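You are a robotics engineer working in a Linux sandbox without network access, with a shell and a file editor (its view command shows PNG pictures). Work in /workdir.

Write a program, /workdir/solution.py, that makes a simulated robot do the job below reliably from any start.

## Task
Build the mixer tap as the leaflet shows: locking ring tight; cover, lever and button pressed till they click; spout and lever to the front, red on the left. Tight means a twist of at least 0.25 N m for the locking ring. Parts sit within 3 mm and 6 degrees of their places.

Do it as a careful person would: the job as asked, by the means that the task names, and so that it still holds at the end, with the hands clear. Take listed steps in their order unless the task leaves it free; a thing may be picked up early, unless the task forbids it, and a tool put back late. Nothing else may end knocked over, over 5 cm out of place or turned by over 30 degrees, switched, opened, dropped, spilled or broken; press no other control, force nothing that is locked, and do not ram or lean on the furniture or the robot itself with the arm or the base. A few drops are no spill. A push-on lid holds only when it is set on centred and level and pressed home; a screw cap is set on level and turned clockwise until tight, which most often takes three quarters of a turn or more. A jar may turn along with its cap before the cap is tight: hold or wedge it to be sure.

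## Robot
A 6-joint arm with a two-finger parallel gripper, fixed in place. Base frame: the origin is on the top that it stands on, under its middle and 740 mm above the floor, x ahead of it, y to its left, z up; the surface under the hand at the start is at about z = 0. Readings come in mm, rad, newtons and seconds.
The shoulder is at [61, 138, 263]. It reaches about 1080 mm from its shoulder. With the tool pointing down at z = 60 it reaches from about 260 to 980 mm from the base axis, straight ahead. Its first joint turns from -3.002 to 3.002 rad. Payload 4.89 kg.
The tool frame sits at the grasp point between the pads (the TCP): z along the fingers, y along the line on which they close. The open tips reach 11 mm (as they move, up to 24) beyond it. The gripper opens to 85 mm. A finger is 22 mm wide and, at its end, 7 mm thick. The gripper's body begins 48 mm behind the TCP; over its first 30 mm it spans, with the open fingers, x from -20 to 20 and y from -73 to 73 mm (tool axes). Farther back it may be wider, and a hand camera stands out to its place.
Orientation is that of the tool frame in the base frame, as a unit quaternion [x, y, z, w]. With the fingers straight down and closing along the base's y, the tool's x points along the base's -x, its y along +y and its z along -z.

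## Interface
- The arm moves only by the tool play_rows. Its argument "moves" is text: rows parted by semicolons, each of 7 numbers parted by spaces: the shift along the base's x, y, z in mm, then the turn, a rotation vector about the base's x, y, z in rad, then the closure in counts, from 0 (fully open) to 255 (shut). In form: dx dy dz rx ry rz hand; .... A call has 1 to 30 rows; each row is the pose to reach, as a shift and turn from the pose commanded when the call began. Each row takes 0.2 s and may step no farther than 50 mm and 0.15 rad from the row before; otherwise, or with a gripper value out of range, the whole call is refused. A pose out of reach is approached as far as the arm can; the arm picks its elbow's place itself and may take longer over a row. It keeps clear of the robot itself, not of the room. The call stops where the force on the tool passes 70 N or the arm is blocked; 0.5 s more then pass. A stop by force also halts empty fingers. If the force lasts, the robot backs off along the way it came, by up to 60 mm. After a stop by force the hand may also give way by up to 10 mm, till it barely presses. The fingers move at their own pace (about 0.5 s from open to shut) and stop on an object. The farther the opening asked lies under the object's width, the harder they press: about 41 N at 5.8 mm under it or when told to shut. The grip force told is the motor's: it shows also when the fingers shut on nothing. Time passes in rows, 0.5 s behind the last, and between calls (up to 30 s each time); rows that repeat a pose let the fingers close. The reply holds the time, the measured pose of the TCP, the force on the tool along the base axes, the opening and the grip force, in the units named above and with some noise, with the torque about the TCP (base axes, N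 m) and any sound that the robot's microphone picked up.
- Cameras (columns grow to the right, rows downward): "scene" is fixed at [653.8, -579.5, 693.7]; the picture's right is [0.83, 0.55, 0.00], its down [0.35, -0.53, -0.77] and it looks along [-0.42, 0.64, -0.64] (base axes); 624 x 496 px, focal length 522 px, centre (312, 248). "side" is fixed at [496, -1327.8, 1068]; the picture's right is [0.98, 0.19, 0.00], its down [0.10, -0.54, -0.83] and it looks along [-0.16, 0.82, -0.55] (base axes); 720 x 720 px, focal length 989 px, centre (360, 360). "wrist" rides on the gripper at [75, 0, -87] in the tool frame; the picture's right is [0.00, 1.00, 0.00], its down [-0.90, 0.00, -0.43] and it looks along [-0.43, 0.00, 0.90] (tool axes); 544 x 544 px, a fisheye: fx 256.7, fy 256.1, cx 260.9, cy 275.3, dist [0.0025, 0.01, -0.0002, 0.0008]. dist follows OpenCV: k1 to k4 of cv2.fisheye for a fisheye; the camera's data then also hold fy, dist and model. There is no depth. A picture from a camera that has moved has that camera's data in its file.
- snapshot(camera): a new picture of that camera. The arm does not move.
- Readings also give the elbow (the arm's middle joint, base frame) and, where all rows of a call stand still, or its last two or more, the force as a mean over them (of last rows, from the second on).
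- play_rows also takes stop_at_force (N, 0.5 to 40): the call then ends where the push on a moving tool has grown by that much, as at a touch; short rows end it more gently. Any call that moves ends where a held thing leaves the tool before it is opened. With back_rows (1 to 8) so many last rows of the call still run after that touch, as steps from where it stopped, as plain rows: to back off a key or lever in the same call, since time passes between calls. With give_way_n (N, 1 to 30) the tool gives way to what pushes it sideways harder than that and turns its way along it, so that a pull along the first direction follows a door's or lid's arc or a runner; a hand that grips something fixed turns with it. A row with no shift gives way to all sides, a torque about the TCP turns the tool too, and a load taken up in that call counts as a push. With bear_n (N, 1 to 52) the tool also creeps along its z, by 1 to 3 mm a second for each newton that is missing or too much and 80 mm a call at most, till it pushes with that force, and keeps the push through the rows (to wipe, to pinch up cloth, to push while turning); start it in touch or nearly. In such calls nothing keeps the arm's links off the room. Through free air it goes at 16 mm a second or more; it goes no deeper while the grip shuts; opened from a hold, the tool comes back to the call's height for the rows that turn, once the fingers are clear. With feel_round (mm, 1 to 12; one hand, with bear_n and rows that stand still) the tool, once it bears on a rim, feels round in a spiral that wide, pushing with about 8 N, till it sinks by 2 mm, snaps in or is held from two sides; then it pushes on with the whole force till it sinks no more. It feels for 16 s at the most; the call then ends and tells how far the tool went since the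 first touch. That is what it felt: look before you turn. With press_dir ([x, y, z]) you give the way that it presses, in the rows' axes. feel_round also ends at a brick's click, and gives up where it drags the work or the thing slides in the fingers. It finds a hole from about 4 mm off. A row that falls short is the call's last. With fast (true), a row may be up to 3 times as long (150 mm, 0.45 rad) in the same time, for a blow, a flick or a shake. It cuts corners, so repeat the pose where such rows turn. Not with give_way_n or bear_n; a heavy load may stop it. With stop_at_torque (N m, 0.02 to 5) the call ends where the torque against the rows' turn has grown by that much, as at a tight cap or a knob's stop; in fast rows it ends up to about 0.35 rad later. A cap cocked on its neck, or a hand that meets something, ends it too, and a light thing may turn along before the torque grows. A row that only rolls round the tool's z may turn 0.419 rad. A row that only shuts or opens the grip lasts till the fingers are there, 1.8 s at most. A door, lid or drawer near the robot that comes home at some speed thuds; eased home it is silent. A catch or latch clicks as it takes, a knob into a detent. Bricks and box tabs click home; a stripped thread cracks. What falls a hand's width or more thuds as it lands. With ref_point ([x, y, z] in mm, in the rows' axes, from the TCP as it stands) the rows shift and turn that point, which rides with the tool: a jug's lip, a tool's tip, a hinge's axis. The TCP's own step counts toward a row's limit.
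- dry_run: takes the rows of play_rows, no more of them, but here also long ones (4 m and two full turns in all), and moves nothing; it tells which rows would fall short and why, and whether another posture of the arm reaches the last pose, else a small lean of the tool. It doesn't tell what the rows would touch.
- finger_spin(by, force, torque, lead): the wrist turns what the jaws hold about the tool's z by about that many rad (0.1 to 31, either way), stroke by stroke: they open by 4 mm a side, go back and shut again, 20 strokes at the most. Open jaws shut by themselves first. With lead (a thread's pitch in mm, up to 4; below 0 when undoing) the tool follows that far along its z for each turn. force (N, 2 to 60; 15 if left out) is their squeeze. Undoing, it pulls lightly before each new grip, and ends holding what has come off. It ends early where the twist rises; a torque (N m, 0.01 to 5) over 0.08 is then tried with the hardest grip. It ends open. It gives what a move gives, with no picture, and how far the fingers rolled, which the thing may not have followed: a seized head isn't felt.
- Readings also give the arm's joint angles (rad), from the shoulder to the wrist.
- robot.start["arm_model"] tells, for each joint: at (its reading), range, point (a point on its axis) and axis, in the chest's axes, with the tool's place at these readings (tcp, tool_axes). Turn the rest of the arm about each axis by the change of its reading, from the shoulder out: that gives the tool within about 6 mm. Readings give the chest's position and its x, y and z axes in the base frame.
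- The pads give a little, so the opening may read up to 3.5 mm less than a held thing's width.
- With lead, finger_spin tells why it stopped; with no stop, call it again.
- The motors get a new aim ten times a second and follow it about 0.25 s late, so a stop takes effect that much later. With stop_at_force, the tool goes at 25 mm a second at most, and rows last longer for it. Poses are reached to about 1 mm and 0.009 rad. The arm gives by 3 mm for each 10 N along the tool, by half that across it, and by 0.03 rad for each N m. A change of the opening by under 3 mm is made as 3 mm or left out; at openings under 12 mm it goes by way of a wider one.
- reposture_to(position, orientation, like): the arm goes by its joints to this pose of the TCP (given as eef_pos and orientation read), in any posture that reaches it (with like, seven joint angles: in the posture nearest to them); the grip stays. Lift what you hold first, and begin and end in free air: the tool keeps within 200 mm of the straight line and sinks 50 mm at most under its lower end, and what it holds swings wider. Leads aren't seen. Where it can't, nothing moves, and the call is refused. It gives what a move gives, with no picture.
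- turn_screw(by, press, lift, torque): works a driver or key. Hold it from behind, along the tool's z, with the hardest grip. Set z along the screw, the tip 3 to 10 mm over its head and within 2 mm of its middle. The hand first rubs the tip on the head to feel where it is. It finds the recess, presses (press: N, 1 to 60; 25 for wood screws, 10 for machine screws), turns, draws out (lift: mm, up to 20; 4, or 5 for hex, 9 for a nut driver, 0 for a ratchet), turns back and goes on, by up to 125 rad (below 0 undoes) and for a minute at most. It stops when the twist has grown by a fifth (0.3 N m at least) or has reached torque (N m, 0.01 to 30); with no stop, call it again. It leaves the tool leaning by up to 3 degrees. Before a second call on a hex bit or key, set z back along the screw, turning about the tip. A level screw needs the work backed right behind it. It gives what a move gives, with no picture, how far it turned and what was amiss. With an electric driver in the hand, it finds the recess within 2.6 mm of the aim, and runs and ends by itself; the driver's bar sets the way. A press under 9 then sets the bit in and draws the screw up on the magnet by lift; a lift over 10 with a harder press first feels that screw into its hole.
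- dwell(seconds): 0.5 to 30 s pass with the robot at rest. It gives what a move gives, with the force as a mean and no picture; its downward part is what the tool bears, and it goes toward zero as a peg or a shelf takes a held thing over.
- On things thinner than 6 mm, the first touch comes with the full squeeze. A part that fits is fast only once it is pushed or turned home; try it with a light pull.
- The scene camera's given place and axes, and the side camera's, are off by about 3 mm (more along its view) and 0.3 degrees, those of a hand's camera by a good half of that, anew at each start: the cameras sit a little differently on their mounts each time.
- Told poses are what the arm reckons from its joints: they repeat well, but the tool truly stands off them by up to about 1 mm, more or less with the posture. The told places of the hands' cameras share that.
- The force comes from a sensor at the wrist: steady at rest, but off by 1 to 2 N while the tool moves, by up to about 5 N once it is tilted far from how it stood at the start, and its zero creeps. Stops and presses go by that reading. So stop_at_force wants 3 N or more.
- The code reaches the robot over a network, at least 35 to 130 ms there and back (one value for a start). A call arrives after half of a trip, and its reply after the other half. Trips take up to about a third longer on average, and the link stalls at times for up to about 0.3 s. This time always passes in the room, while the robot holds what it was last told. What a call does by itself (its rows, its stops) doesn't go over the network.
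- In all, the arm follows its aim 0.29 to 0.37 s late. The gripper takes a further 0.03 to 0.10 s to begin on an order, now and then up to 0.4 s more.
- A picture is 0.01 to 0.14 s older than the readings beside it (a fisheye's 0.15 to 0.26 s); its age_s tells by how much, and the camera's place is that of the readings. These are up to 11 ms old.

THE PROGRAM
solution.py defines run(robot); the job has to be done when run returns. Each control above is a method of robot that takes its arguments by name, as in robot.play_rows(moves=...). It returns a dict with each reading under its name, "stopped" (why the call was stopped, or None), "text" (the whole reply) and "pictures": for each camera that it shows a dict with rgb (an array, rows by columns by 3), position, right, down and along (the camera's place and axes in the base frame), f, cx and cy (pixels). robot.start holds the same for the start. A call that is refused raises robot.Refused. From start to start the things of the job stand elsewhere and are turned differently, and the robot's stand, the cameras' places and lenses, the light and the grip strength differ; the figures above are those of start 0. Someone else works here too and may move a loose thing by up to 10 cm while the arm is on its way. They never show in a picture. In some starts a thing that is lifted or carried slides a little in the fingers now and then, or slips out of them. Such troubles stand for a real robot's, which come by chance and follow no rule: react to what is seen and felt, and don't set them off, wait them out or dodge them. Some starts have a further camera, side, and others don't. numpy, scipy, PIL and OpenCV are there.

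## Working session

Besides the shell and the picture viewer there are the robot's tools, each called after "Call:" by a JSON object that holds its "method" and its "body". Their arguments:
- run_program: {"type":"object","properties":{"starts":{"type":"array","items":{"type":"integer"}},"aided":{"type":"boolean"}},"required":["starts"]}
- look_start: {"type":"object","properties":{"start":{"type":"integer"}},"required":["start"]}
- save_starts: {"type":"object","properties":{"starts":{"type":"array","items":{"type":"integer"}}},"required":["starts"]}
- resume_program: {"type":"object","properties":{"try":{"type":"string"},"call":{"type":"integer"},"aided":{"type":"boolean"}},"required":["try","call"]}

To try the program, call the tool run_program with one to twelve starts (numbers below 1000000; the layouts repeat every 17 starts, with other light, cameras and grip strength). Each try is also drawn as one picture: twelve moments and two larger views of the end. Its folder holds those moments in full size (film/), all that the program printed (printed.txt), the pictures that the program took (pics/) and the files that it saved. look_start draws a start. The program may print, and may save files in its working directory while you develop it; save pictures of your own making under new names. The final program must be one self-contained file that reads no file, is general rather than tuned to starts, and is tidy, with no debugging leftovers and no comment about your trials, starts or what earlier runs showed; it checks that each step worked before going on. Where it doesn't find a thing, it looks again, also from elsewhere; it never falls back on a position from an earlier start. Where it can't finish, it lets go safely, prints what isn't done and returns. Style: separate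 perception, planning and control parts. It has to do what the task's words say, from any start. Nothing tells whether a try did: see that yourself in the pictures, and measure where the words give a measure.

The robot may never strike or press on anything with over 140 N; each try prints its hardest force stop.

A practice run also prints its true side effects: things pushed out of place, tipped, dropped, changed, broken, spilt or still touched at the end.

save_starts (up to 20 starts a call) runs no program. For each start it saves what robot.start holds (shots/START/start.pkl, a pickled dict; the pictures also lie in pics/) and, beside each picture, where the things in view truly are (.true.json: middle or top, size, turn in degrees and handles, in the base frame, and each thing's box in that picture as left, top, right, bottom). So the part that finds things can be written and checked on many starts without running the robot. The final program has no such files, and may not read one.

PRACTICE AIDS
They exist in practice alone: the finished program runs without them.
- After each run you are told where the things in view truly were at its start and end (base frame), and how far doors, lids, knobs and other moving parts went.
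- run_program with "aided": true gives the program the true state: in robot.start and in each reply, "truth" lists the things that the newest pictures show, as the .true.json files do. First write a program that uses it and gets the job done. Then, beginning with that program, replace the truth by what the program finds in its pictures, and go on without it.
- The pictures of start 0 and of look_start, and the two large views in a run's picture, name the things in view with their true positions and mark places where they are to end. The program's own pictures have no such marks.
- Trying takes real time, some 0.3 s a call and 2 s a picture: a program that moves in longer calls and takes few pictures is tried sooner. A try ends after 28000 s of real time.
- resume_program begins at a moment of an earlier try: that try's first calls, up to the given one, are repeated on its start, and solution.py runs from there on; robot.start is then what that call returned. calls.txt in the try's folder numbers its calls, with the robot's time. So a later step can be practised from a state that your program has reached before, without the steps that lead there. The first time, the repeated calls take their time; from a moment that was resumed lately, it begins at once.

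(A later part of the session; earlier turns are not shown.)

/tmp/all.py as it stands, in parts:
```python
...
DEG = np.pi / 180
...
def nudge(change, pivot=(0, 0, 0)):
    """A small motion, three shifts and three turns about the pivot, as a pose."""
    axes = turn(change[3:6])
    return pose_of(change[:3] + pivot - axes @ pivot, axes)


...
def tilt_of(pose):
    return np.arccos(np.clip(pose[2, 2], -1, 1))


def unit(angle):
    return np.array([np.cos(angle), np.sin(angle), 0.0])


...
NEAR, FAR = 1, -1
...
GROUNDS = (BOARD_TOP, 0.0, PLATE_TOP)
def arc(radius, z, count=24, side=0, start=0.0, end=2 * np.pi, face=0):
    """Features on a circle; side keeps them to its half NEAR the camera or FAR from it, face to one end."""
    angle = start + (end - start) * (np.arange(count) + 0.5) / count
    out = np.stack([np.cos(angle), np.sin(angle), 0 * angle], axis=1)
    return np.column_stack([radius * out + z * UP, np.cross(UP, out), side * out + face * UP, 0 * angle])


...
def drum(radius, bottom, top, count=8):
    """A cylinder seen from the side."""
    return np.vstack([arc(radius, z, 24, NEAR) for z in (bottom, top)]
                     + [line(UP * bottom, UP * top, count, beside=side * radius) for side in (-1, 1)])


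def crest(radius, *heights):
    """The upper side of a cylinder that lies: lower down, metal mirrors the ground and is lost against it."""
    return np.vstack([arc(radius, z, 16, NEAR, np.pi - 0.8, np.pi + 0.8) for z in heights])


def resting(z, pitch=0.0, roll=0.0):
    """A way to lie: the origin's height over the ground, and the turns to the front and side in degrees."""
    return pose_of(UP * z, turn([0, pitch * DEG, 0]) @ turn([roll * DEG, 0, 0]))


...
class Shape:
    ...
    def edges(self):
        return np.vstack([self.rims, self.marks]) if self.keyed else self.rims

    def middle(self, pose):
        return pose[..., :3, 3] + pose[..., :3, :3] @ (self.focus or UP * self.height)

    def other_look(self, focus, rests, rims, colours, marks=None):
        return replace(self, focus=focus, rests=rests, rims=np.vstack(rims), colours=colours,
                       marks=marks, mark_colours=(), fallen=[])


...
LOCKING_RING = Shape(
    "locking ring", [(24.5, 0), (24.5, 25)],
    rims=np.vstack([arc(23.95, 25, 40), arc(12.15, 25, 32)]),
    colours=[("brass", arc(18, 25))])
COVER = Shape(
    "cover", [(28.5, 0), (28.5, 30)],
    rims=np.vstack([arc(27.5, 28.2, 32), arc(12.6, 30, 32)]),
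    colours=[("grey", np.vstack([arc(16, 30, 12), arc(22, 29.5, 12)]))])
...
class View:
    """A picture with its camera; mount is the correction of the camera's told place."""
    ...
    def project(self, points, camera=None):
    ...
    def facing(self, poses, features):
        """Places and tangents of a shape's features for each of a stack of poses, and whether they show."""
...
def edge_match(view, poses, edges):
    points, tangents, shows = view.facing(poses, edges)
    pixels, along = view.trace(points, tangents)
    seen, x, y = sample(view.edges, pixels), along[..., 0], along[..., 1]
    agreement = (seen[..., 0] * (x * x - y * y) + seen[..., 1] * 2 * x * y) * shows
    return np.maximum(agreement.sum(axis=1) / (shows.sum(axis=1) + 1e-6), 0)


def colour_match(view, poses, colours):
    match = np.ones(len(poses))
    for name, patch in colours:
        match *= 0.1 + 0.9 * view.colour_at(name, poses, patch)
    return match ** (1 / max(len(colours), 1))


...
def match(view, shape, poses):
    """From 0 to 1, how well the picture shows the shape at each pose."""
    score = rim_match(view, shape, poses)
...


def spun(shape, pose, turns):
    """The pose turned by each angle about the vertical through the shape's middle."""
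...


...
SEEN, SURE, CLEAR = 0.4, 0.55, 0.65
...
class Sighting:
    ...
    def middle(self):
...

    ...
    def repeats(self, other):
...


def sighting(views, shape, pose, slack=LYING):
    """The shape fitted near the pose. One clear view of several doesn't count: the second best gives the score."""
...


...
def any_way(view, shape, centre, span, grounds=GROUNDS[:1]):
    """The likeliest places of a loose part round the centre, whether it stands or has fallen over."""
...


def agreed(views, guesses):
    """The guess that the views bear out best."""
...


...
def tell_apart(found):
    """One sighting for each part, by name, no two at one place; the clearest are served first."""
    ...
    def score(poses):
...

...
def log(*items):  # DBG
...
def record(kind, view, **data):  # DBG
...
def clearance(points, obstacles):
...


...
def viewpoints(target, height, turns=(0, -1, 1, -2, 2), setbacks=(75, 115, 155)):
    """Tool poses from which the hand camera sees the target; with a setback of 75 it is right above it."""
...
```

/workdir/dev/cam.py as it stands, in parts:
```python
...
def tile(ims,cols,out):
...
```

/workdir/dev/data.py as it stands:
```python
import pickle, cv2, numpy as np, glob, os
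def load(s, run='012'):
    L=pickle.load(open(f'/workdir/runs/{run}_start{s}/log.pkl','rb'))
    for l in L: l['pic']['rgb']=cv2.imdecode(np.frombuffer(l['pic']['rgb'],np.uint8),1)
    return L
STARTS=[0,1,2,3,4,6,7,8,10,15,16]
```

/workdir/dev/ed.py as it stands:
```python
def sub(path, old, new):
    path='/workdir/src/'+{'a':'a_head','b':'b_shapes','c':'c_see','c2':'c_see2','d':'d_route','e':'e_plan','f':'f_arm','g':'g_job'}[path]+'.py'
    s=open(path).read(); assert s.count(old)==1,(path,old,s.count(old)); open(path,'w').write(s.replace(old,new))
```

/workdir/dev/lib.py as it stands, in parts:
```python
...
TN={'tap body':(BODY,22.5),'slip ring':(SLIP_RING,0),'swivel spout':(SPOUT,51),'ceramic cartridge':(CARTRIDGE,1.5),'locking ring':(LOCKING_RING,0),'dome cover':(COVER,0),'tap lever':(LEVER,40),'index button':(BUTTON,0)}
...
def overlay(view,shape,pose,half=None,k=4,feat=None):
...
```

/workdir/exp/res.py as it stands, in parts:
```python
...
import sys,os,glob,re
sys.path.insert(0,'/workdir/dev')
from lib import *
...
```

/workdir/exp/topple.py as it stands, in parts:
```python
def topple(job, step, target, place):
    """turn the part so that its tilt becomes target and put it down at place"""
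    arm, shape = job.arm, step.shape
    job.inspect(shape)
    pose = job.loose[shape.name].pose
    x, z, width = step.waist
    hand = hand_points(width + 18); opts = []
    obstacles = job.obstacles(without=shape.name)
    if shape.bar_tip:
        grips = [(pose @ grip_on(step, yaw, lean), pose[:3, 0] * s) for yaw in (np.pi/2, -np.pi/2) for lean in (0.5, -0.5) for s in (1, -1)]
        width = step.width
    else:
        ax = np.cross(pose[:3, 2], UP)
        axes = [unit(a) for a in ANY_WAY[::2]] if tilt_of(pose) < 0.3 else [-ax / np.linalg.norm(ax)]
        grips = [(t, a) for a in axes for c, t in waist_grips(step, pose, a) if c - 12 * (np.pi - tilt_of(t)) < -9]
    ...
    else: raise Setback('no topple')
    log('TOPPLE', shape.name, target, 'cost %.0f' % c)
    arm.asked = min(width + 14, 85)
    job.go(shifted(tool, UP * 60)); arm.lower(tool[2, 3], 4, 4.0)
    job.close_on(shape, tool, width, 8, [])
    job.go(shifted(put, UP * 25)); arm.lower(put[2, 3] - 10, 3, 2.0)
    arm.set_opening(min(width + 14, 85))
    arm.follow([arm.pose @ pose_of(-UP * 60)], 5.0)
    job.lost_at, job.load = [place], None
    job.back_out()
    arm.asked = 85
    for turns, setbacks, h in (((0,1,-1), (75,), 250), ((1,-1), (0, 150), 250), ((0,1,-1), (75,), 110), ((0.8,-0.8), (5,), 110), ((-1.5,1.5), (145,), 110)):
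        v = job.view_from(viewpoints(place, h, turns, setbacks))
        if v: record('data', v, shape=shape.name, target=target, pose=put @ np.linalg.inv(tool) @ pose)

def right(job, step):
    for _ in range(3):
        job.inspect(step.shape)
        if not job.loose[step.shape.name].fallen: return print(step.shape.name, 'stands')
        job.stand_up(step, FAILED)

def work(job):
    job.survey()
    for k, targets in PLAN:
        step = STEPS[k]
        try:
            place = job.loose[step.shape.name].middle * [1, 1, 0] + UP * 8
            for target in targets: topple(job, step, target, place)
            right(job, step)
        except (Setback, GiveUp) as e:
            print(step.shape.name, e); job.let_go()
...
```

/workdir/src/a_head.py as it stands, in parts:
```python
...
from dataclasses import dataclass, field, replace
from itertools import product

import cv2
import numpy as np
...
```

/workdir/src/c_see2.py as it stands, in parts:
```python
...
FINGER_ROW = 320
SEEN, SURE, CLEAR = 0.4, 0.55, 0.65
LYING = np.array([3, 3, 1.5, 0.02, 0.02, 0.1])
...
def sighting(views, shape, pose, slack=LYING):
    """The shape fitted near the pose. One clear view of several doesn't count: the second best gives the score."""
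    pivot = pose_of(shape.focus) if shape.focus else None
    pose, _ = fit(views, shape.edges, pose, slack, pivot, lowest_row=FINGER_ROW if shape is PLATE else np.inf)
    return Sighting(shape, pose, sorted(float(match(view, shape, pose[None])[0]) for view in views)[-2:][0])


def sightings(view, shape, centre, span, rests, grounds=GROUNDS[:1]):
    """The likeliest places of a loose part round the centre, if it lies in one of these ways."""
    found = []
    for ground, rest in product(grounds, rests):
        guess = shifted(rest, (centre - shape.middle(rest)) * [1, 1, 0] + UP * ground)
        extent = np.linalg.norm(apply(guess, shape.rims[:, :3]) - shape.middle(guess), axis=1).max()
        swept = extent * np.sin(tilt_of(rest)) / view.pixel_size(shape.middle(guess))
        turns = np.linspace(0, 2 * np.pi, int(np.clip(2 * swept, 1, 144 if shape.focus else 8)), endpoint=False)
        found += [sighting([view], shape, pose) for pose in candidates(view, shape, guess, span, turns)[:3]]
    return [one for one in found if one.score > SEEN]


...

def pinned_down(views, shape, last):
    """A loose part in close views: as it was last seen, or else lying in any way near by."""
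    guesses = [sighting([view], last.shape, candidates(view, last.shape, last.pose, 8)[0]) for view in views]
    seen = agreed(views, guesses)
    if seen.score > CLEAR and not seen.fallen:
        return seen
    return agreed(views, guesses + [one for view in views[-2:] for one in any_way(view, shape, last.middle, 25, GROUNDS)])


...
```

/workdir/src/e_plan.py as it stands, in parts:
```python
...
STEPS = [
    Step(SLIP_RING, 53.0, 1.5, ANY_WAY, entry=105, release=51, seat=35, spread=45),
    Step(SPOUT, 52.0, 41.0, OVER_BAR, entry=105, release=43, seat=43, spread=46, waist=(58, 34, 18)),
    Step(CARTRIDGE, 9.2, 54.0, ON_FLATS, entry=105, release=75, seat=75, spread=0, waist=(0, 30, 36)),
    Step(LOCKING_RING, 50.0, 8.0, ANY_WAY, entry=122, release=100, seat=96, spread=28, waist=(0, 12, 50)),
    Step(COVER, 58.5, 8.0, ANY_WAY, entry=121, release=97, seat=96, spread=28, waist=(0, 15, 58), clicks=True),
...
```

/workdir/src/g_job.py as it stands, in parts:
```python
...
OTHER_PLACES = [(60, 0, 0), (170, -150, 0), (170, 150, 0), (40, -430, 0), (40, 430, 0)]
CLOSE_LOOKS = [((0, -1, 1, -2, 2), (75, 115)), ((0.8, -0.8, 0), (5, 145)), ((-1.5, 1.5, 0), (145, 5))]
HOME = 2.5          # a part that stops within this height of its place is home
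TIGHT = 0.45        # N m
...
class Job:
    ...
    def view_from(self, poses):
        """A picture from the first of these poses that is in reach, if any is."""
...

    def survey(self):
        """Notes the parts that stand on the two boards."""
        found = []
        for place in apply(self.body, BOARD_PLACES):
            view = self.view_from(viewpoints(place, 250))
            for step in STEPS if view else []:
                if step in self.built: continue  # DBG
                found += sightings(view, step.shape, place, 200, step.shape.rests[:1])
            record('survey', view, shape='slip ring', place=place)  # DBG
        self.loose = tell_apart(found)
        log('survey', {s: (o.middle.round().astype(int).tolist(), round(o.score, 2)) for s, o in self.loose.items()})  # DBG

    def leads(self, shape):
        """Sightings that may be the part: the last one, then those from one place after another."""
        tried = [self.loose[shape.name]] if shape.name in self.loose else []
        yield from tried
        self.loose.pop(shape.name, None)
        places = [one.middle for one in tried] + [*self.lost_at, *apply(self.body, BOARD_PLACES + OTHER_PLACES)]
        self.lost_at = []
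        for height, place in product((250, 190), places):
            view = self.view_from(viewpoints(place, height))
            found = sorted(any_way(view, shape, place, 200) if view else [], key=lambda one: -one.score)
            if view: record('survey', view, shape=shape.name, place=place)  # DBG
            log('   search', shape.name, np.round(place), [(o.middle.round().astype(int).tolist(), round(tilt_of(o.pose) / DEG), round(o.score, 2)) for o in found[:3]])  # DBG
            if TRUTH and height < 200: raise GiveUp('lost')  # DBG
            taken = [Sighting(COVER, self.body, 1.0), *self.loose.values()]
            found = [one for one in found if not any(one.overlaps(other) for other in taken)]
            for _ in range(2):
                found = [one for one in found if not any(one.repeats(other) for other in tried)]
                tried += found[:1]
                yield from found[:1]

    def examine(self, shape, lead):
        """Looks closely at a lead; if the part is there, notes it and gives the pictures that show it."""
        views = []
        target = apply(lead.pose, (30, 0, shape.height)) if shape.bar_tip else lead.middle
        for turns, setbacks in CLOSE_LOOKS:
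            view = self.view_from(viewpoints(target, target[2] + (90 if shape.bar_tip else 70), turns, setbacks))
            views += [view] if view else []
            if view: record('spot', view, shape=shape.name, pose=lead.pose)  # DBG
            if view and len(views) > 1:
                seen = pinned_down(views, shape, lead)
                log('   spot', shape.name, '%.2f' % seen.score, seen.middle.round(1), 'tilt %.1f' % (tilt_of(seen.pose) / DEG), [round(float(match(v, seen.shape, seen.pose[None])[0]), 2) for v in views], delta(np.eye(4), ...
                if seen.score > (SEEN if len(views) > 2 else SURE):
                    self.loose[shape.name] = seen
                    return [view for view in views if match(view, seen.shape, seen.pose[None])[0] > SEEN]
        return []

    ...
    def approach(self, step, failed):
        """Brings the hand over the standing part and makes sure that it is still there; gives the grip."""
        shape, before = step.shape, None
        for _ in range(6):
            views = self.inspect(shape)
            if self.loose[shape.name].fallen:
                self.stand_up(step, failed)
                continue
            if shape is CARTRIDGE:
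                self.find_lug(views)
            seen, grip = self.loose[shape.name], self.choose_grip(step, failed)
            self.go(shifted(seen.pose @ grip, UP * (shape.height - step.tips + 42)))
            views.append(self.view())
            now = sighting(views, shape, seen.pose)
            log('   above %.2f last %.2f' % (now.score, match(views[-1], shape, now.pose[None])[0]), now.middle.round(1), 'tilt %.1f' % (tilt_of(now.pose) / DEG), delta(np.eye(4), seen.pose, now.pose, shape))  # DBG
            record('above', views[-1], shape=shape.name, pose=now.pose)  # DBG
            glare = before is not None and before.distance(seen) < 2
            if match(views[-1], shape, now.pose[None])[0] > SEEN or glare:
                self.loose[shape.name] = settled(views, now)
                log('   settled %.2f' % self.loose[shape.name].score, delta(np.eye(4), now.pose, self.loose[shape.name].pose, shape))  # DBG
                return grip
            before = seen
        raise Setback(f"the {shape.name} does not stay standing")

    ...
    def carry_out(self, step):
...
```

View /workdir/runs/026_start33/film.png

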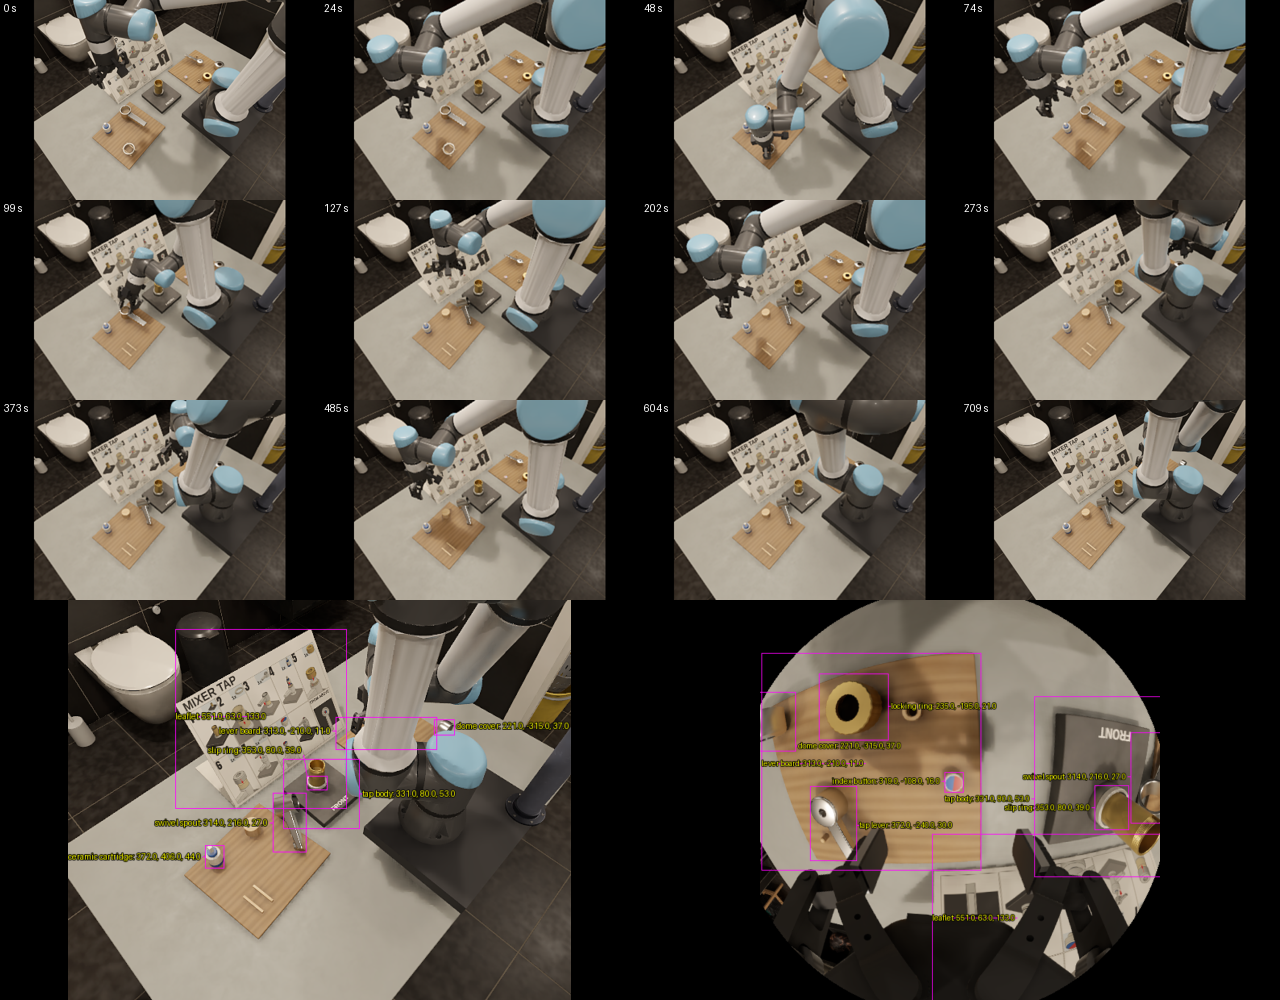

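```bash
cd /workdir && cat > dev/v7.py <<'EOF'
from lib import *
run,s,name,k=sys.argv[1],int(sys.argv[2]),sys.argv[3],int(sys.argv[4])
L=load(s,run)
SH={sh.name:(n,sh) for n,(sh,_) in TN.items()}
n,sh=SH[name]
R=[l for l in L if l['shape']==name and l['tag']=='data'][5*k:5*k+5]
V=[View(l['pic'],l['mount']) for l in R]
t=R[-1]['truth'][n]; print(t)
c=np.array(t['centre'])
G=[o for v in V[2:] for o in any_way(v,sh,c,25,GROUNDS)]
if not G:
    SEEN=0.1; G=[o for v in V[2:] for o in any_way(v,sh,c,25,GROUNDS)]
seen=agreed(V[2:],G)
print(len(G),seen.middle.round(1),round(tilt_of(seen.pose)/DEG),[round(float(match(v,seen.shape,seen.pose[None])[0]),2) for v in V])
print('rims',[round(float(edge_match(v,seen.pose[None],seen.shape.rims)[0]),2) for v in V],'col',[round(float(colour_match(v,seen.pose[None],seen.shape.colours)[0]),2) for v in V])
ims=[overlay(v,seen.shape,seen.pose) for v in V[1:]]
ims+=[overlay(v,seen.shape,seen.pose,feat=seen.shape.edges[:1]*1,half=int(np.ptp(v.project(v.facing(seen.pose[None],seen.shape.edges)[0])[0],axis=0).max()*0.8+12)) for v in V[1:]] if len(sys.argv)>5 else []
tile(ims,4,'/workdir/pics/v7.png')
EOF
cd dev && python3 v7.py 026 33 cover 0 && cp ../pics/v7.png ../pics/v7a.png && python3 v7.py 026 33 spout 0 && python3 -c "
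from PIL import Image
a,b=Image.open('/workdir/pics/v7a.png'),Image.open('/workdir/pics/v7.png')
c=Image.new('RGB',(a.width,a.height+b.height));c.paste(a,(0,0));c.paste(b,(0,a.height));c.save('/workdir/pics/v7.png')"
```

```text
{'name': 'dome cover', 'centre': [221.0, -315.0, 37.0], 'size': [57.0, 57.0, 30.0], 'yaw': 90.0, 'tilt': 90, 'foot_top_z': [0.0, 74.0]}
6 [ 219.3 -315.1   36.7] 89 [0.3, 0.47, 0.38, 0.56, 0.1]
rims [0.31, 0.47, 0.39, 0.58, 0.15] col [0.97, 0.99, 0.98, 0.97, 0.7]
{'name': 'swivel spout', 'centre': [314.0, 216.0, 27.0], 'size': [52.0, 154.0, 56.0], 'yaw': -104.0, 'tilt': 69, 'foot_top_z': [-19.0, 73.0]}
6 [315.2 215.3  25.9] 89 [0.44, 0.31, 0.46, 0.54, 0.49]
rims [0.87, 0.54, 0.86, 0.81, 0.88] col [1.0, 1.0, 1.0, 1.0, 1.0]
```

View /workdir/pics/v7.png

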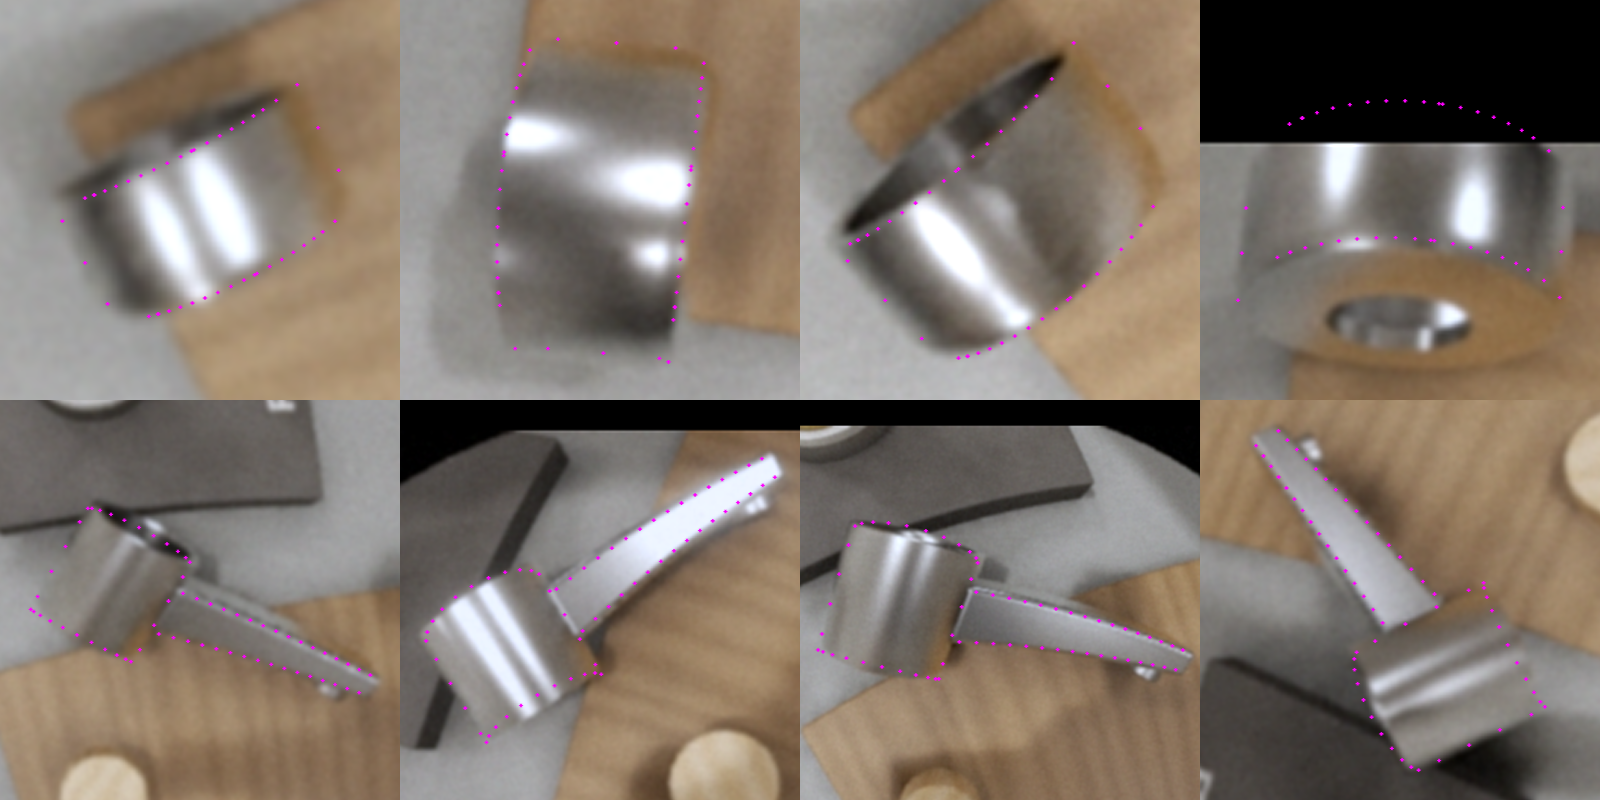

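```bash
cd /workdir && python3 - <<'EOF'
import sys; sys.path.insert(0,'/workdir/dev')
from ed import sub
sub('c2','''    """The shape fitted near the pose. One clear view of several doesn't count: the second best gives the score."""''',
'''    """The shape fitted near the pose; its score is what most of the views bear out."""''')
sub('c2','''    return Sighting(shape, pose, sorted(float(match(view, shape, pose[None])[0]) for view in views)[-2:][0])''',
'''    return Sighting(shape, pose, median_low(float(match(view, shape, pose[None])[0]) for view in views))''')
sub('a','from itertools import product\n','from itertools import product\nfrom statistics import median_low\n')
sub('c2','''def pinned_down(views, shape, last):''','''def rocked(views, seen):
    """The sighting tipped for as long as the views bear that out better: a part may lie on an edge."""
    for _ in range(3):
        tips = [nudge(np.r_[0, 0, 0, 0.2 * unit(angle)], seen.middle) for angle in np.arange(6) * np.pi / 3]
        better = agreed(views, [replace(seen, pose=tip @ seen.pose) for tip in tips])
        if better.score < seen.score + 0.03:
            break
        seen = better
    return seen


def pinned_down(views, shape, last):''')
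sub('c2','''    return agreed(views, guesses + [one for view in views[-2:] for one in any_way(view, shape, last.middle, 25, GROUNDS)])
''','''    guesses += [one for view in views[-2:] for one in any_way(view, shape, last.middle, 25, GROUNDS)]
    return rocked(views, agreed(views, guesses))
''')
sub('g','''CLOSE_LOOKS = [((0, -1, 1, -2, 2), (75, 115)), ((0.8, -0.8, 0), (5, 145)), ((-1.5, 1.5, 0), (145, 5))]
''','''CLOSE_LOOKS = [  # turns and setbacks to choose from; then the scores that settle it, against and for
    ((0, -1, 1, -2, 2), (75, 115), 0, 1),
    ((0.8, -0.8, 0), (5, 145), 0, SURE),
    ((-1.5, 1.5, 0), (145, 5), 0.25, 0.48),
    ((2.2, -2.2, 1.4, -0.7), (40, 110), 0.35, 0.35)]
''')
sub('g','''        for turns, setbacks in CLOSE_LOOKS:''','''        for turns, setbacks, too_low, enough in CLOSE_LOOKS:''')
sub('g','''                if seen.score > (SEEN if len(views) > 2 else SURE):
                    self.loose[shape.name] = seen
                    return [view for view in views if match(view, seen.shape, seen.pose[None])[0] > SEEN]
''','''                if seen.score > enough:
                    self.loose[shape.name] = seen
                    return [view for view in views if match(view, seen.shape, seen.pose[None])[0] > 0.35]
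                if seen.score < too_low:
                    break
''')
sub('g','            for _ in range(2):\n                found =','            for _ in range(3):\n                found =')
EOF
cd dev && sed -i 's/^seen=agreed(V\[2:\],G)/import time; t0=time.time(); seen=agreed(V[2:],G); print(round(seen.score,2)); seen=rocked(V[2:],seen); print("%.1fs"%(time.time()-t0))/' v7.py && python3 v7.py 026 33 cover 0 && python3 v7.py 026 33 "locking ring" 0 && python3 v7.py 026 33 spout 0
```

```text
{'name': 'dome cover', 'centre': [221.0, -315.0, 37.0], 'size': [57.0, 57.0, 30.0], 'yaw': 90.0, 'tilt': 90, 'foot_top_z': [0.0, 74.0]}
0.38
0.2s
6 [ 219.3 -315.1   36.7] 89 [0.3, 0.47, 0.38, 0.56, 0.1]
rims [0.31, 0.47, 0.39, 0.58, 0.15] col [0.97, 0.99, 0.98, 0.97, 0.7]
{'name': 'locking ring', 'centre': [224.0, -196.0, 33.0], 'size': [49.0, 49.0, 25.0], 'yaw': 91.0, 'tilt': 90, 'foot_top_z': [0.0, 66.0]}
0.54
0.4s
14 [ 224.4 -196.    31.8] 90 [0.58, 0.59, 0.54, 0.57, 0.48]
rims [0.58, 0.6, 0.55, 0.58, 0.56] col [0.99, 0.98, 1.0, 0.98, 0.85]
{'name': 'swivel spout', 'centre': [314.0, 216.0, 27.0], 'size': [52.0, 154.0, 56.0], 'yaw': -104.0, 'tilt': 69, 'foot_top_z': [-19.0, 73.0]}
0.49
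0.6s
6 [312.8 211.9  25.8] 69 [0.57, 0.48, 0.68, 0.65, 0.58]
rims [0.87, 0.57, 0.89, 0.78, 0.89] col [1.0, 1.0, 1.0, 1.0, 1.0]
```

```bash
cd /workdir && python3 - <<'EOF'
import sys; sys.path.insert(0,'/workdir/dev')
from ed import sub
sub('b','''    LOCKING_RING.other_look((0, 0, 12), [resting(24.5, 90)], [crest(24.5, 0, 25), drum(24.5, 0, 25)[::2]],
                            [("brass", crest(24.5, 5, 20))]),
    LOCKING_RING.other_look((0, 0, 0), [resting(25, 180)], [arc(24.2, 0, 40), arc(21.5, 0, 32)], [("brass", arc(23, 0))])]''',
'''    LOCKING_RING.other_look(
        (0, 0, 12.5), [resting(24.5, 90)],
        [crest(24.5, 0, 25), drum(24.5, 0, 25)[::2], arc(12.15, 25, 16, face=1), arc(21.5, 0, 16, FAR, face=-1)],
        [("brass", crest(24.5, 5, 20))]),
    LOCKING_RING.other_look(
        (0, 0, 0), [resting(25, 180)], [arc(24.2, 0, 40), arc(21.5, 0, 32)], [("brass", arc(23, 0))])]''')
sub('b','''    COVER.other_look((0, 0, 15), [resting(28.5, 90)], [crest(28.5, 0, 27.5), drum(28.5, 0, 27.5)[::3]],
                     [("grey", crest(28.5, 5, 22))]),
    COVER.other_look((0, 0, 0), [resting(30, 180)], [arc(28.5, 0, 40), arc(26, 0, 32)], [("grey", arc(27.3, 0))])]''',
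'''    COVER.other_look(
        (0, 0, 14), [resting(28.5, 90)],
        [crest(28.5, 0, 27.5), drum(28.5, 0, 27.5)[::3], arc(12.6, 30, 16, face=1), arc(28.5, 0, 24, face=-1)],
        [("grey", crest(28.5, 5, 22))]),
    COVER.other_look(
        (0, 0, 0), [resting(30, 180)], [arc(28.5, 0, 40), arc(26, 0, 32)], [("grey", arc(27.3, 0))])]''')
sub('b',"arc(21.5, 0, 16, FAR, face=-1)","arc(21.5, 0, 16, face=-1)")
EOF
cat > dev/v8.py <<'EOF'
from lib import *
for run,name in (('026','locking ring'),('026','cover'),('021','locking ring'),('021','cover')):
    L=load(33,run); n,sh={sh.name:(n,sh) for n,(sh,_) in TN.items()}[name]
    R=[l for l in L if l['shape']==name and l['tag']=='data'][:5]
    if not R: continue
    V=[View(l['pic'],l['mount']) for l in R]; t=R[-1]['truth'][n]; c=np.array(t['centre'])
    G=[o for v in V[2:] for o in any_way(v,sh,c,25,GROUNDS)]
    if not G: print(run,name,t,'none'); continue
    seen=rocked(V[2:],agreed(V[2:],G))
    flip=sighting(V[2:],seen.shape,spun(seen.shape,seen.pose,[np.pi])[0])
    print(run,name,t['tilt'],'axis dot %.2f'%(seen.pose[:3,2]@R[0]['pose'][:3,2]),[[round(float(match(v,o.shape,o.pose[None])[0]),2) for v in V] for o in (seen,flip)])
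EOF
cd dev && python3 v8.py; cd ..; grep -n "TOPPLE spout" -A14 runs/026_start33/log.txt | cut -c1-90; head -75 runs/026_start33/calls.txt | tail -22
```

```text
026 locking ring 90 axis dot 1.00 [[0.55, 0.58, 0.53, 0.56, 0.52], [0.55, 0.61, 0.51, 0.51, 0.35]]
026 cover 90 axis dot 1.00 [[0.31, 0.38, 0.25, 0.48, 0.18], [0.14, 0.16, 0.06, 0.0, 0.22]]
021 locking ring 90 axis dot 1.00 [[0.53, 0.57, 0.46, 0.56, 0.56], [0.54, 0.6, 0.46, 0.52, 0.37]]
021 cover 90 axis dot 1.00 [[0.27, 0.32, 0.34, 0.41, 0.15], [0.28, 0.38, 0.28, 0.45, 0.21]]
14:TOPPLE spout 90 cost 12
15-      t93 [373.6 279.7 131.8] F[-0.6 -1.6 -1.7] w66.0 
16-      t97 [374.1 279.9  72.1] F[-0.6 -1.1 -1.1] w66.0 stopped in row 16: FORCE; 's line
17-      t99 [373.5 279.   73.9] F[-3.1 -4.3  5.9] w52.0 
18-      t102 [371.4 298.  136. ] F[ 1.1  2.5 -1.1] w52.0 
19-      t104 [370.8 299.   75.5] F[ 0.9  3.4 -0.6] w52.0 
20-      t105 [370.8 298.8  75.5] F[ 1.   2.9 -0.9] w52.0 stopped in row 3: FORCE; 's line
21-      t107 [370.9 298.8  75.6] F[1.1 2.7 1.5] w65.5 
22-      t110 [363.1 347.2 109.7] F[0.9 3.2 1.7] w65.5 
23-      t111 [363.2 347.1 115. ] F[1.4 2.7 1.5] w65.5 
24-      t115 [440.7 319.9 249.6] F[ 0.1 -0.4  0.1] w85.2 
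25-      picture
26-   TRUTH swivel spout [323.0, 282.0, 35.0] -> [314.0, 216.0, 27.0] yaw -83.0 -104.0 til
27-      t118 [372.4 288.8 250.4] F[0.4 0.1 0.4] w85.2 
28-      picture
54 79.4 s play_rows
55 81.3 s play_rows
56 81.3 s snapshot
57 82.7 s dry_run
58 86.6 s play_rows
59 87.9 s play_rows
60 88.0 s snapshot
61 88.2 s dry_run
62 90.6 s play_rows
63 90.7 s snapshot
64 91.1 s dry_run
65 93.2 s play_rows
66 97.4 s play_rows
67 98.7 s play_rows
68 102.5 s play_rows
69 104.0 s play_rows
70 105.1 s play_rows
71 106.6 s play_rows
72 109.9 s play_rows
73 111.2 s play_rows
74 111.3 s dry_run
75 114.7 s play_rows
```

```bash
cd /workdir && python3 - <<'EOF'
import sys; sys.path.insert(0,'/workdir/dev')
from ed import sub
sub('b',", arc(12.6, 30, 16, face=1), arc(28.5, 0, 24, face=-1)],",", arc(12.6, 30, 16, face=1)],")
s=open('/workdir/exp/topple.py').read()
s=s.replace("    x, z, width = step.waist\n","    if target == 180 and pose[:3, 2] @ PLANNED[-1][:3, 2] < 0: pose = job.loose[shape.name].pose = spun(job.loose[shape.name].shape, pose, [np.pi])[0]\n    x, z, width = step.waist\n")
s=s.replace("    job.lost_at, job.load = [place], None\n","    job.lost_at, job.load = [place], None; PLANNED.append(put @ np.linalg.inv(tool) @ pose)\n")
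s=s.replace("for _ in range(3):\n        job.inspect","for _ in range(6):\n        job.inspect")
s=s.replace("    job.survey()\n","    job.survey()\n    job.lost_at=[np.array([373., 289, 8])]\n    job.carry_out(STEPS[1])\n")
import re
s=re.sub(r'PLAN = .*','PLAN = [(3, [90, 180]), (4, [90, 180])]',s)+'PLANNED=[]\n'
open('/workdir/exp/topple2.py','w').write(s)
EOF
python3 exp/res.py 023 33 1 exp/topple2.py
```

```text
(no output)
```

Call:
{"method": "resume_program", "body": {"try": "026_start33", "call": 73, "aided": true}}

```text
start 33: the program ran to its end; ended at 446 s after 76 calls; force stops 0; side effects: none; picture: runs/027_start33/film.png
truly, at the start (base frame, mm): slip ring middle [226.0, 396.0, 19.0], turned -83.0 degrees; swivel spout middle [323.0, 282.0, 35.0], turned -83.0 degrees; ceramic cartridge middle [372.0, 405.0, 44.0], turned 92.0 degrees; locking ring middle [234.0, -193.0, 21.0], turned 112.0 degrees; dome cover middle [234.0, -311.0, 23.0], turned 151.0 degrees; tap lever middle [372.0, -240.0, 30.0], turned 111.0 degrees; index button middle [319.0, -108.0, 16.0], turned -101.0 degrees; spout board middle [293.0, 339.0, 19.0], turned -83.0 degrees; tap body middle [331.0, 80.0, 53.0], turned -90.0 degrees; leaflet middle [551.0, 63.0, 133.0], turned -91.0 degrees
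truly, at the end (base frame, mm): slip ring middle [353.0, 80.0, 39.0], turned -135.0 degrees; swivel spout middle [314.0, 216.0, 27.0], turned -104.0 degrees; ceramic cartridge middle [372.0, 406.0, 44.0], turned 92.0 degrees; locking ring middle [234.0, -193.0, 21.0], turned 112.0 degrees; dome cover middle [234.0, -311.0, 23.0], turned 151.0 degrees; tap lever middle [372.0, -240.0, 30.0], turned 111.0 degrees; index button middle [319.0, -108.0, 16.0], turned -101.0 degrees; lever board middle [314.0, -210.0, 11.0], turned -90.0 degrees
STOP lost
```

```bash
cd /workdir; grep -v "^      " runs/027_start33/log.txt | cut -c1-190
```

```text
survey {'cover': ([235, -311, 38], 0.77), 'locking ring': ([235, -194, 32], 0.71), 'button': ([320, -108, 23], 0.67), 'cartridge': ([372, 405, 80], 0.67), 'lever': ([335, -255, 39], 0.63), '
STEP spout
   spot spout 0.10 [ 133.2 -194.1   62.4] tilt 10.9 [0.18, 0.1] [5.8 -0.1 0.3 | 4.2 13.4 100.9]
   spot spout 0.19 [ 130.7 -198.1   59.1] tilt 11.6 [0.03, 0.19, 0.29] [3.2 -4.1 -3.0 | 5.6 -11.9 -1.5]
   search spout [ 127. -194.   62.] []
   search spout [373. 289.   8.] []
   search spout [306. 370.   0.] []
   search spout [ 303. -210.    0.] [([128, -194, 62], 2, 0.41)]
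   search spout [294.  80.   0.] [([105, -118, 61], 3, 0.42)]
   spot spout 0.07 [ 108.1 -122.6   61.7] tilt 3.5 [0.07, 0.07] [3.0 -4.4 0.3 | 0.6 0.5 -93.2]
   spot spout 0.06 [ 106.8 -120.6   61.8] tilt 4.2 [0.08, 0.06, 0.0] [1.7 -2.3 0.4 | 1.1 -0.0 -92.6]
   search spout [185. 231.   0.] [([389, 47, 63], 6, 0.54), ([383, 47, 66], 23, 0.43)]
   spot spout 0.09 [384.9  39.9  58.5] tilt 17.7 [0.22, 0.09] [-3.9 -7.2 -4.5 | -11.5 -2.0 -6.2]
   spot spout 0.11 [385.1  40.2  59.2] tilt 18.4 [0.22, 0.09, 0.11] [-3.7 -6.9 -3.8 | -12.1 -2.6 -6.0]
   search spout [184. -69.   0.] []
   search spout [317. 510.   0.] []
   search spout [ 312. -350.    0.] []
   search spout [ 127. -194.   62.] []
```

```bash
cd /workdir && python3 - <<'EOF'
import sys; sys.path.insert(0,'/workdir/dev')
from ed import sub
sub('c2','SEEN, SURE, CLEAR = 0.4, 0.55, 0.65','FAINT, SEEN, SURE, CLEAR = 0.27, 0.4, 0.55, 0.65')
sub('c2','    return [one for one in found if one.score > SEEN]','    return [one for one in found if one.score > FAINT]')
sub('g','''        self.loose = tell_apart(found)
''','''        self.loose = tell_apart([one for one in found if one.score > SEEN and self.has_room(one)])
''')
sub('g','''    def survey(self):''','''    def has_room(self, seen):
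        """Whether a part can be where it seems to be, or something else stands there."""
        others = [Sighting(COVER, self.body, 1.0), *self.loose.values()]
        return clearance(seen.middle[None] * [1, 1, 0], self.fixtures) > 10 and not any(map(seen.overlaps, others))

    def survey(self):''')
s=open('/workdir/src/g_job.py').read()
a=s.index('        for height, place in product((250, 190), places):'); b=s.index('    def examine(')
s=s[:a]+'''        for (height, least), place in product(((250, SEEN), (190, FAINT)), places):
            view = self.view_from(viewpoints(place, height))
            found = [rocked([view], one) for one in any_way(view, shape, place, 200)] if view else []
            found = sorted((one for one in found if one.score > least and self.has_room(one)), key=lambda one: -one.score)
            if view: record('survey', view, shape=shape.name, place=place)  # DBG
            log('   search', shape.name, np.round(place), [(o.middle.round().astype(int).tolist(), round(tilt_of(o.pose) / DEG), round(o.score, 2)) for o in found[:3]])  # DBG
            for _ in range(3):
                found = [one for one in found if not any(one.repeats(other) for other in tried)]
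                tried += found[:1]
                yield from found[:1]

'''+s[b:]
open('/workdir/src/g_job.py','w').write(s)
EOF
python3 exp/res.py 023 33 1 exp/topple2.py
```

```text
(no output)
```

Call:
{"method": "resume_program", "body": {"try": "026_start33", "call": 73, "aided": true}}

```text
start 33: the program ran to its end; ended at 1282 s after 320 calls; force stops 0; side effects: none; picture: runs/028_start33/film.png
truly, at the start (base frame, mm): slip ring middle [226.0, 396.0, 19.0], turned -83.0 degrees; swivel spout middle [323.0, 282.0, 35.0], turned -83.0 degrees; ceramic cartridge middle [372.0, 405.0, 44.0], turned 92.0 degrees; locking ring middle [234.0, -193.0, 21.0], turned 112.0 degrees; dome cover middle [234.0, -311.0, 23.0], turned 151.0 degrees; tap lever middle [372.0, -240.0, 30.0], turned 111.0 degrees; index button middle [319.0, -108.0, 16.0], turned -101.0 degrees; spout board middle [293.0, 339.0, 19.0], turned -83.0 degrees; tap body middle [331.0, 80.0, 53.0], turned -90.0 degrees; leaflet middle [551.0, 63.0, 133.0], turned -91.0 degrees
truly, at the end (base frame, mm): slip ring middle [353.0, 80.0, 39.0], turned -135.0 degrees; swivel spout middle [298.0, 202.0, 27.0], turned -105.0 degrees; ceramic cartridge middle [373.0, 408.0, 44.0], turned 93.0 degrees; locking ring middle [234.0, -193.0, 21.0], turned 112.0 degrees; dome cover middle [234.0, -311.0, 23.0], turned 151.0 degrees; tap lever middle [372.0, -240.0, 30.0], turned 111.0 degrees; index button middle [319.0, -108.0, 16.0], turned -101.0 degrees; lever board middle [314.0, -210.0, 11.0], turned -90.0 degrees
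STOP the spout is nowhere to be seen
```

```bash
cd /workdir; grep -v "^      " runs/028_start33/log.txt | cut -c1-170
```

```text
survey {'cover': ([235, -311, 38], 0.77), 'locking ring': ([235, -194, 33], 0.72), 'cartridge': ([372, 405, 80], 0.67), 'lever': ([335, -255, 39], 0.65), 'button': ([321,
STEP spout
   search spout [373. 289.   8.] [([314, 213, 24], 77, 0.62)]
   spot spout 0.52 [313.8 213.2  26.6] tilt 68.3 [0.58, 0.52] [-0.6 1.6 10.9 | -10.5 0.7 -0.5]
   spot spout 0.49 [313.8 212.8  27.1] tilt 67.7 [0.59, 0.49, 0.41] [-0.3 1.4 11.4 | -10.8 1.2 -0.3]
   stand up: pick lean 0 put lean 60 tilt 68 -> 8 [ 0.  -0.  16.2  1. ]
   TRUTH swivel spout [314.0, 216.0, 27.0] -> [298.0, 202.0, 27.0] yaw -104.0 -105.0 tilt 54
   search spout [300. 196.  33.] []
   search spout [306. 370.   0.] [([304, 209, 33], 78, 0.53)]
   spot spout 0.15 [300.9 204.1  20. ] tilt 88.3 [0.27, 0.15] [-7.1 -7.2 -11.3 | 4.7 -10.4 -3.0]
   spot spout 0.26 [331.5 185.6  17. ] tilt 89.1 [0.0, 0.28, 0.26] [46.9 36.8 -14.1 | -155.0 50.8 -15.2]
   spot spout 0.19 [292.3 192.4  20.2] tilt 89.4 [0.19, 0.21, 0.28, 0.0] [-13.6 -17.4 -10.4 | 5.1 -11.9 0.1]
   search spout [ 303. -210.    0.] []
   search spout [294.  80.   0.] [([326, 160, 64], 20, 0.4)]
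   spot spout 0.23 [325.2 160.9  54.7] tilt 36.0 [0.23, 0.33] [-0.3 0.5 -9.7 | 1.0 -23.6 0.7]
   spot spout 0.37 [325.4 160.5  57.5] tilt 22.1 [0.19, 0.37, 0.38] [-0.1 0.0 -7.0 | 6.2 -10.4 -0.7]
   spot spout 0.22 [325.7 160.4  57.7] tilt 18.9 [0.22, 0.26, 0.28, 0.0] [0.1 -0.0 -6.7 | 18.1 -11.3 -1.0]
   search spout [185. 231.   0.] [([389, 46, 64], 5, 0.54), ([384, 45, 65], 22, 0.44)]
   spot spout 0.08 [384.3  43.3  64.1] tilt 16.0 [0.2, 0.08] [-4.9 -3.2 0.5 | -11.1 -0.6 -7.6]
   spot spout 0.17 [398.3  74.4  23.4] tilt 88.3 [0.17, 0.0, 0.31] [-22.8 70.7 -36.4 | 123.1 15.8 -122.6]
   search spout [184. -69.   0.] []
   search spout [317. 510.   0.] []
   search spout [ 312. -350.    0.] []
   search spout [300. 196.  33.] [([394, 12, 62], 3, 0.3), ([379, 8, 62], 3, 0.3)]
   spot spout 0.17 [397.2  28.5  19. ] tilt 99.8 [0.17, 0.2] [27.2 -30.2 -34.3 | -82.4 69.5 -70.0]
   spot spout 0.17 [397.2  29.1  17.9] tilt 100.5 [0.17, 0.24, 0.0] [27.1 -29.8 -37.1 | -81.8 70.9 -68.4]
   spot spout 0.06 [386.7  19.1  62.3] tilt 10.8 [0.06, 0.17] [8.1 11.5 0.2 | 11.0 -0.8 12.0]
   spot spout 0.13 [372.3   7.3  65.6] tilt 22.9 [0.13, 0.0, 0.32] [-6.2 -0.4 3.5 | 1.2 -19.7 4.1]
   search spout [306. 370.   0.] [([299, 210, 30], 78, 0.39), ([285, 194, 61], 3, 0.34), ([295, 186, 61], 3, 0.34)]
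   spot spout 0.18 [303.5 203.9  19.1] tilt 88.9 [0.27, 0.18] [46.6 -35.0 -35.8 | 80.2 86.2 -118.8]
   spot spout 0.37 [287.9 196.9  21.8] tilt 101.9 [0.0, 0.37, 0.37] [31.2 -41.5 -46.9 | 84.6 107.7 -110.0]
   spot spout 0.12 [298.9 202.5  24.6] tilt 89.2 [0.15, 0.12, 0.12, 0.34] [41.0 -36.7 -28.1 | 82.4 83.3 -117.6]
   spot spout 0.06 [365.3 177.7  62.1] tilt 2.8 [0.12, 0.06] [-1.7 5.7 -0.1 | -0.1 0.1 8.6]
   spot spout 0.22 [342.2 165.4  63. ] tilt 21.2 [0.0, 0.22, 0.34] [-24.8 -6.6 0.7 | -9.8 -15.6 10.2]
   search spout [ 303. -210.    0.] [([371, -22, 28], 90, 0.46), ([376, -19, 26], 100, 0.45), ([392, -21, 27], 90, 0.34)]
   spot spout 0.15 [364.  -18.1  29.1] tilt 89.0 [0.18, 0.15] [-13.2 -2.2 -1.6 | 0.7 3.7 -9.2]
   spot spout 0.17 [363.5 -16.9  26.9] tilt 79.0 [0.17, 0.17, 0.05] [-13.5 -0.9 -2.2 | -7.7 9.6 -9.5]
   spot spout 0.09 [392.  -21.4  26.8] tilt 90.4 [0.09, 0.09] [-14.3 -12.8 1.2 | -0.9 -1.8 -20.4]
   spot spout 0.18 [420.8 -13.4  26.6] tilt 98.1 [0.18, 0.16, 0.19] [32.2 68.8 -8.2 | 172.9 -8.0 14.9]
   spot spout 0.00 [ 478.6 -329.9   59.1] tilt 4.9 [0.11, 0.0] [-8.6 -5.7 -1.5 | -0.8 1.9 115.4]
   spot spout 0.03 [ 479.  -330.5   60. ] tilt 3.1 [0.08, 0.0, 0.03] [-8.2 -6.3 -0.5 | 0.2 -0.0 119.2]
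   search spout [294.  80.   0.] [([328, 159, 62], 3, 0.4), ([329, 159, 65], 24, 0.37)]
   search spout [185. 231.   0.] [([386, 46, 66], 22, 0.45), ([376, 130, 66], 24, 0.33), ([382, 210, 29], 89, 0.31)]
   spot spout 0.06 [386.4 140.8  67.6] tilt 23.6 [0.2, 0.06] [10.8 10.4 1.4 | -0.5 -0.6 -106.4]
   spot spout 0.18 [401.3 157.1  71.3] tilt 2.7 [0.0, 0.18, 0.27] [25.8 26.7 5.1 | 29.8 4.5 145.0]
   spot spout 0.08 [381.5 211.4  31. ] tilt 82.1 [0.1, 0.08] [90.6 -6.6 -5.0 | -10.4 -12.4 -116.8]
   spot spout 0.20 [403.4 189.1  52.8] tilt 3.0 [0.0, 0.27, 0.2] [65.0 -52.5 23.3 | 88.5 -5.2 13.7]
   spot spout 0.00 [223.4  30.7  61.2] tilt 2.7 [0.0, 0.0] [-0.1 -0.9 0.7 | 0.1 0.2 -0.5]
   spot spout 0.08 [197.6  32.8  57.9] tilt 22.7 [0.08, 0.0, 0.27] [-25.9 1.2 -2.6 | -10.1 -23.4 135.0]
   search spout [184. -69.   0.] [([-14, -249, 61], 4, 0.36), ([386, -39, 62], 3, 0.3)]
   spot spout 0.05 [ -18.2 -238.7   60.6] tilt 3.9 [0.06, 0.05] [-4.4 10.1 0.0 | -0.9 -0.3 4.6]
   spot spout 0.05 [409.9 -23.6  40.9] tilt 86.5 [0.05, 0.35] [-9.1 56.9 -15.2 | -55.2 -78.8 77.0]
   spot spout 0.15 [410.1 -19.7  39.3] tilt 84.8 [0.09, 0.15, 0.26] [70.4 37.9 -4.1 | -83.5 -13.9 -17.3]
   search spout [317. 510.   0.] [([290, 666, 61], 4, 0.38), ([241, 666, 30], 86, 0.33), ([243, 666, 61], 3, 0.32)]
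   spot spout 0.00 [284.4 657.8  61. ] tilt 4.2 [0.11, 0.0] [-5.4 -7.7 0.3 | -0.3 1.5 -178.9]
   spot spout 0.01 [290.9 657.7  62.9] tilt 3.4 [0.04, 0.0, 0.01] [1.1 -7.8 2.2 | 0.2 0.6 -21.7]
   spot spout 0.04 [241.2 665.9  31.7] tilt 92.6 [0.19, 0.04] [5.0 -7.6 -5.7 | -6.8 5.4 -10.0]
   spot spout 0.09 [239.5 666.4  28.6] tilt 85.9 [0.13, 0.0, 0.09] [-78.8 -66.4 -0.7 | -1.1 -0.9 -159.1]
   spot spout 0.02 [263.8 675.9  23. ] tilt 90.8 [0.02, 0.26] [66.5 -18.1 -36.6 | -16.6 -126.9 125.4]
   spot spout 0.00 [242.6 674.6  30.4] tilt 91.1 [0.0, 0.27, 0.0] [-43.7 39.3 -25.1 | -89.4 17.9 0.6]
   search spout [ 312. -350.    0.] [([361, -500, 66], 15, 0.35), ([294, -503, 63], 17, 0.34), ([436, -506, 60], 2, 0.33)]
   spot spout 0.06 [ 353.8 -491.8   66.1] tilt 14.5 [0.08, 0.06] [-7.5 8.0 0.5 | -0.9 -0.3 -167.9]
   spot spout 0.07 [ 353.5 -491.9   65.4] tilt 14.5 [0.08, 0.07, 0.0] [-7.8 7.9 -0.2 | -1.0 -0.5 -167.9]
   spot spout 0.00 [ 287.3 -494.4   63.1] tilt 17.3 [0.07, 0.0] [-7.0 8.7 -0.3 | 0.6 -0.9 -73.7]
   spot spout 0.10 [ 311.2 -517.6   44.4] tilt 91.0 [0.0, 0.29, 0.1] [-26.0 -46.2 -15.7 | 80.9 0.7 2.1]
   spot spout 0.08 [ 455.1 -509.5   25.1] tilt 93.7 [0.31, 0.08] [-22.3 -29.6 -12.9 | 29.8 -117.7 115.6]
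   spot spout 0.16 [ 413.8 -531.1   20.5] tilt 90.9 [0.0, 0.16, 0.27] [-71.6 -5.7 -35.9 | -7.7 -123.6 -120.8]
```

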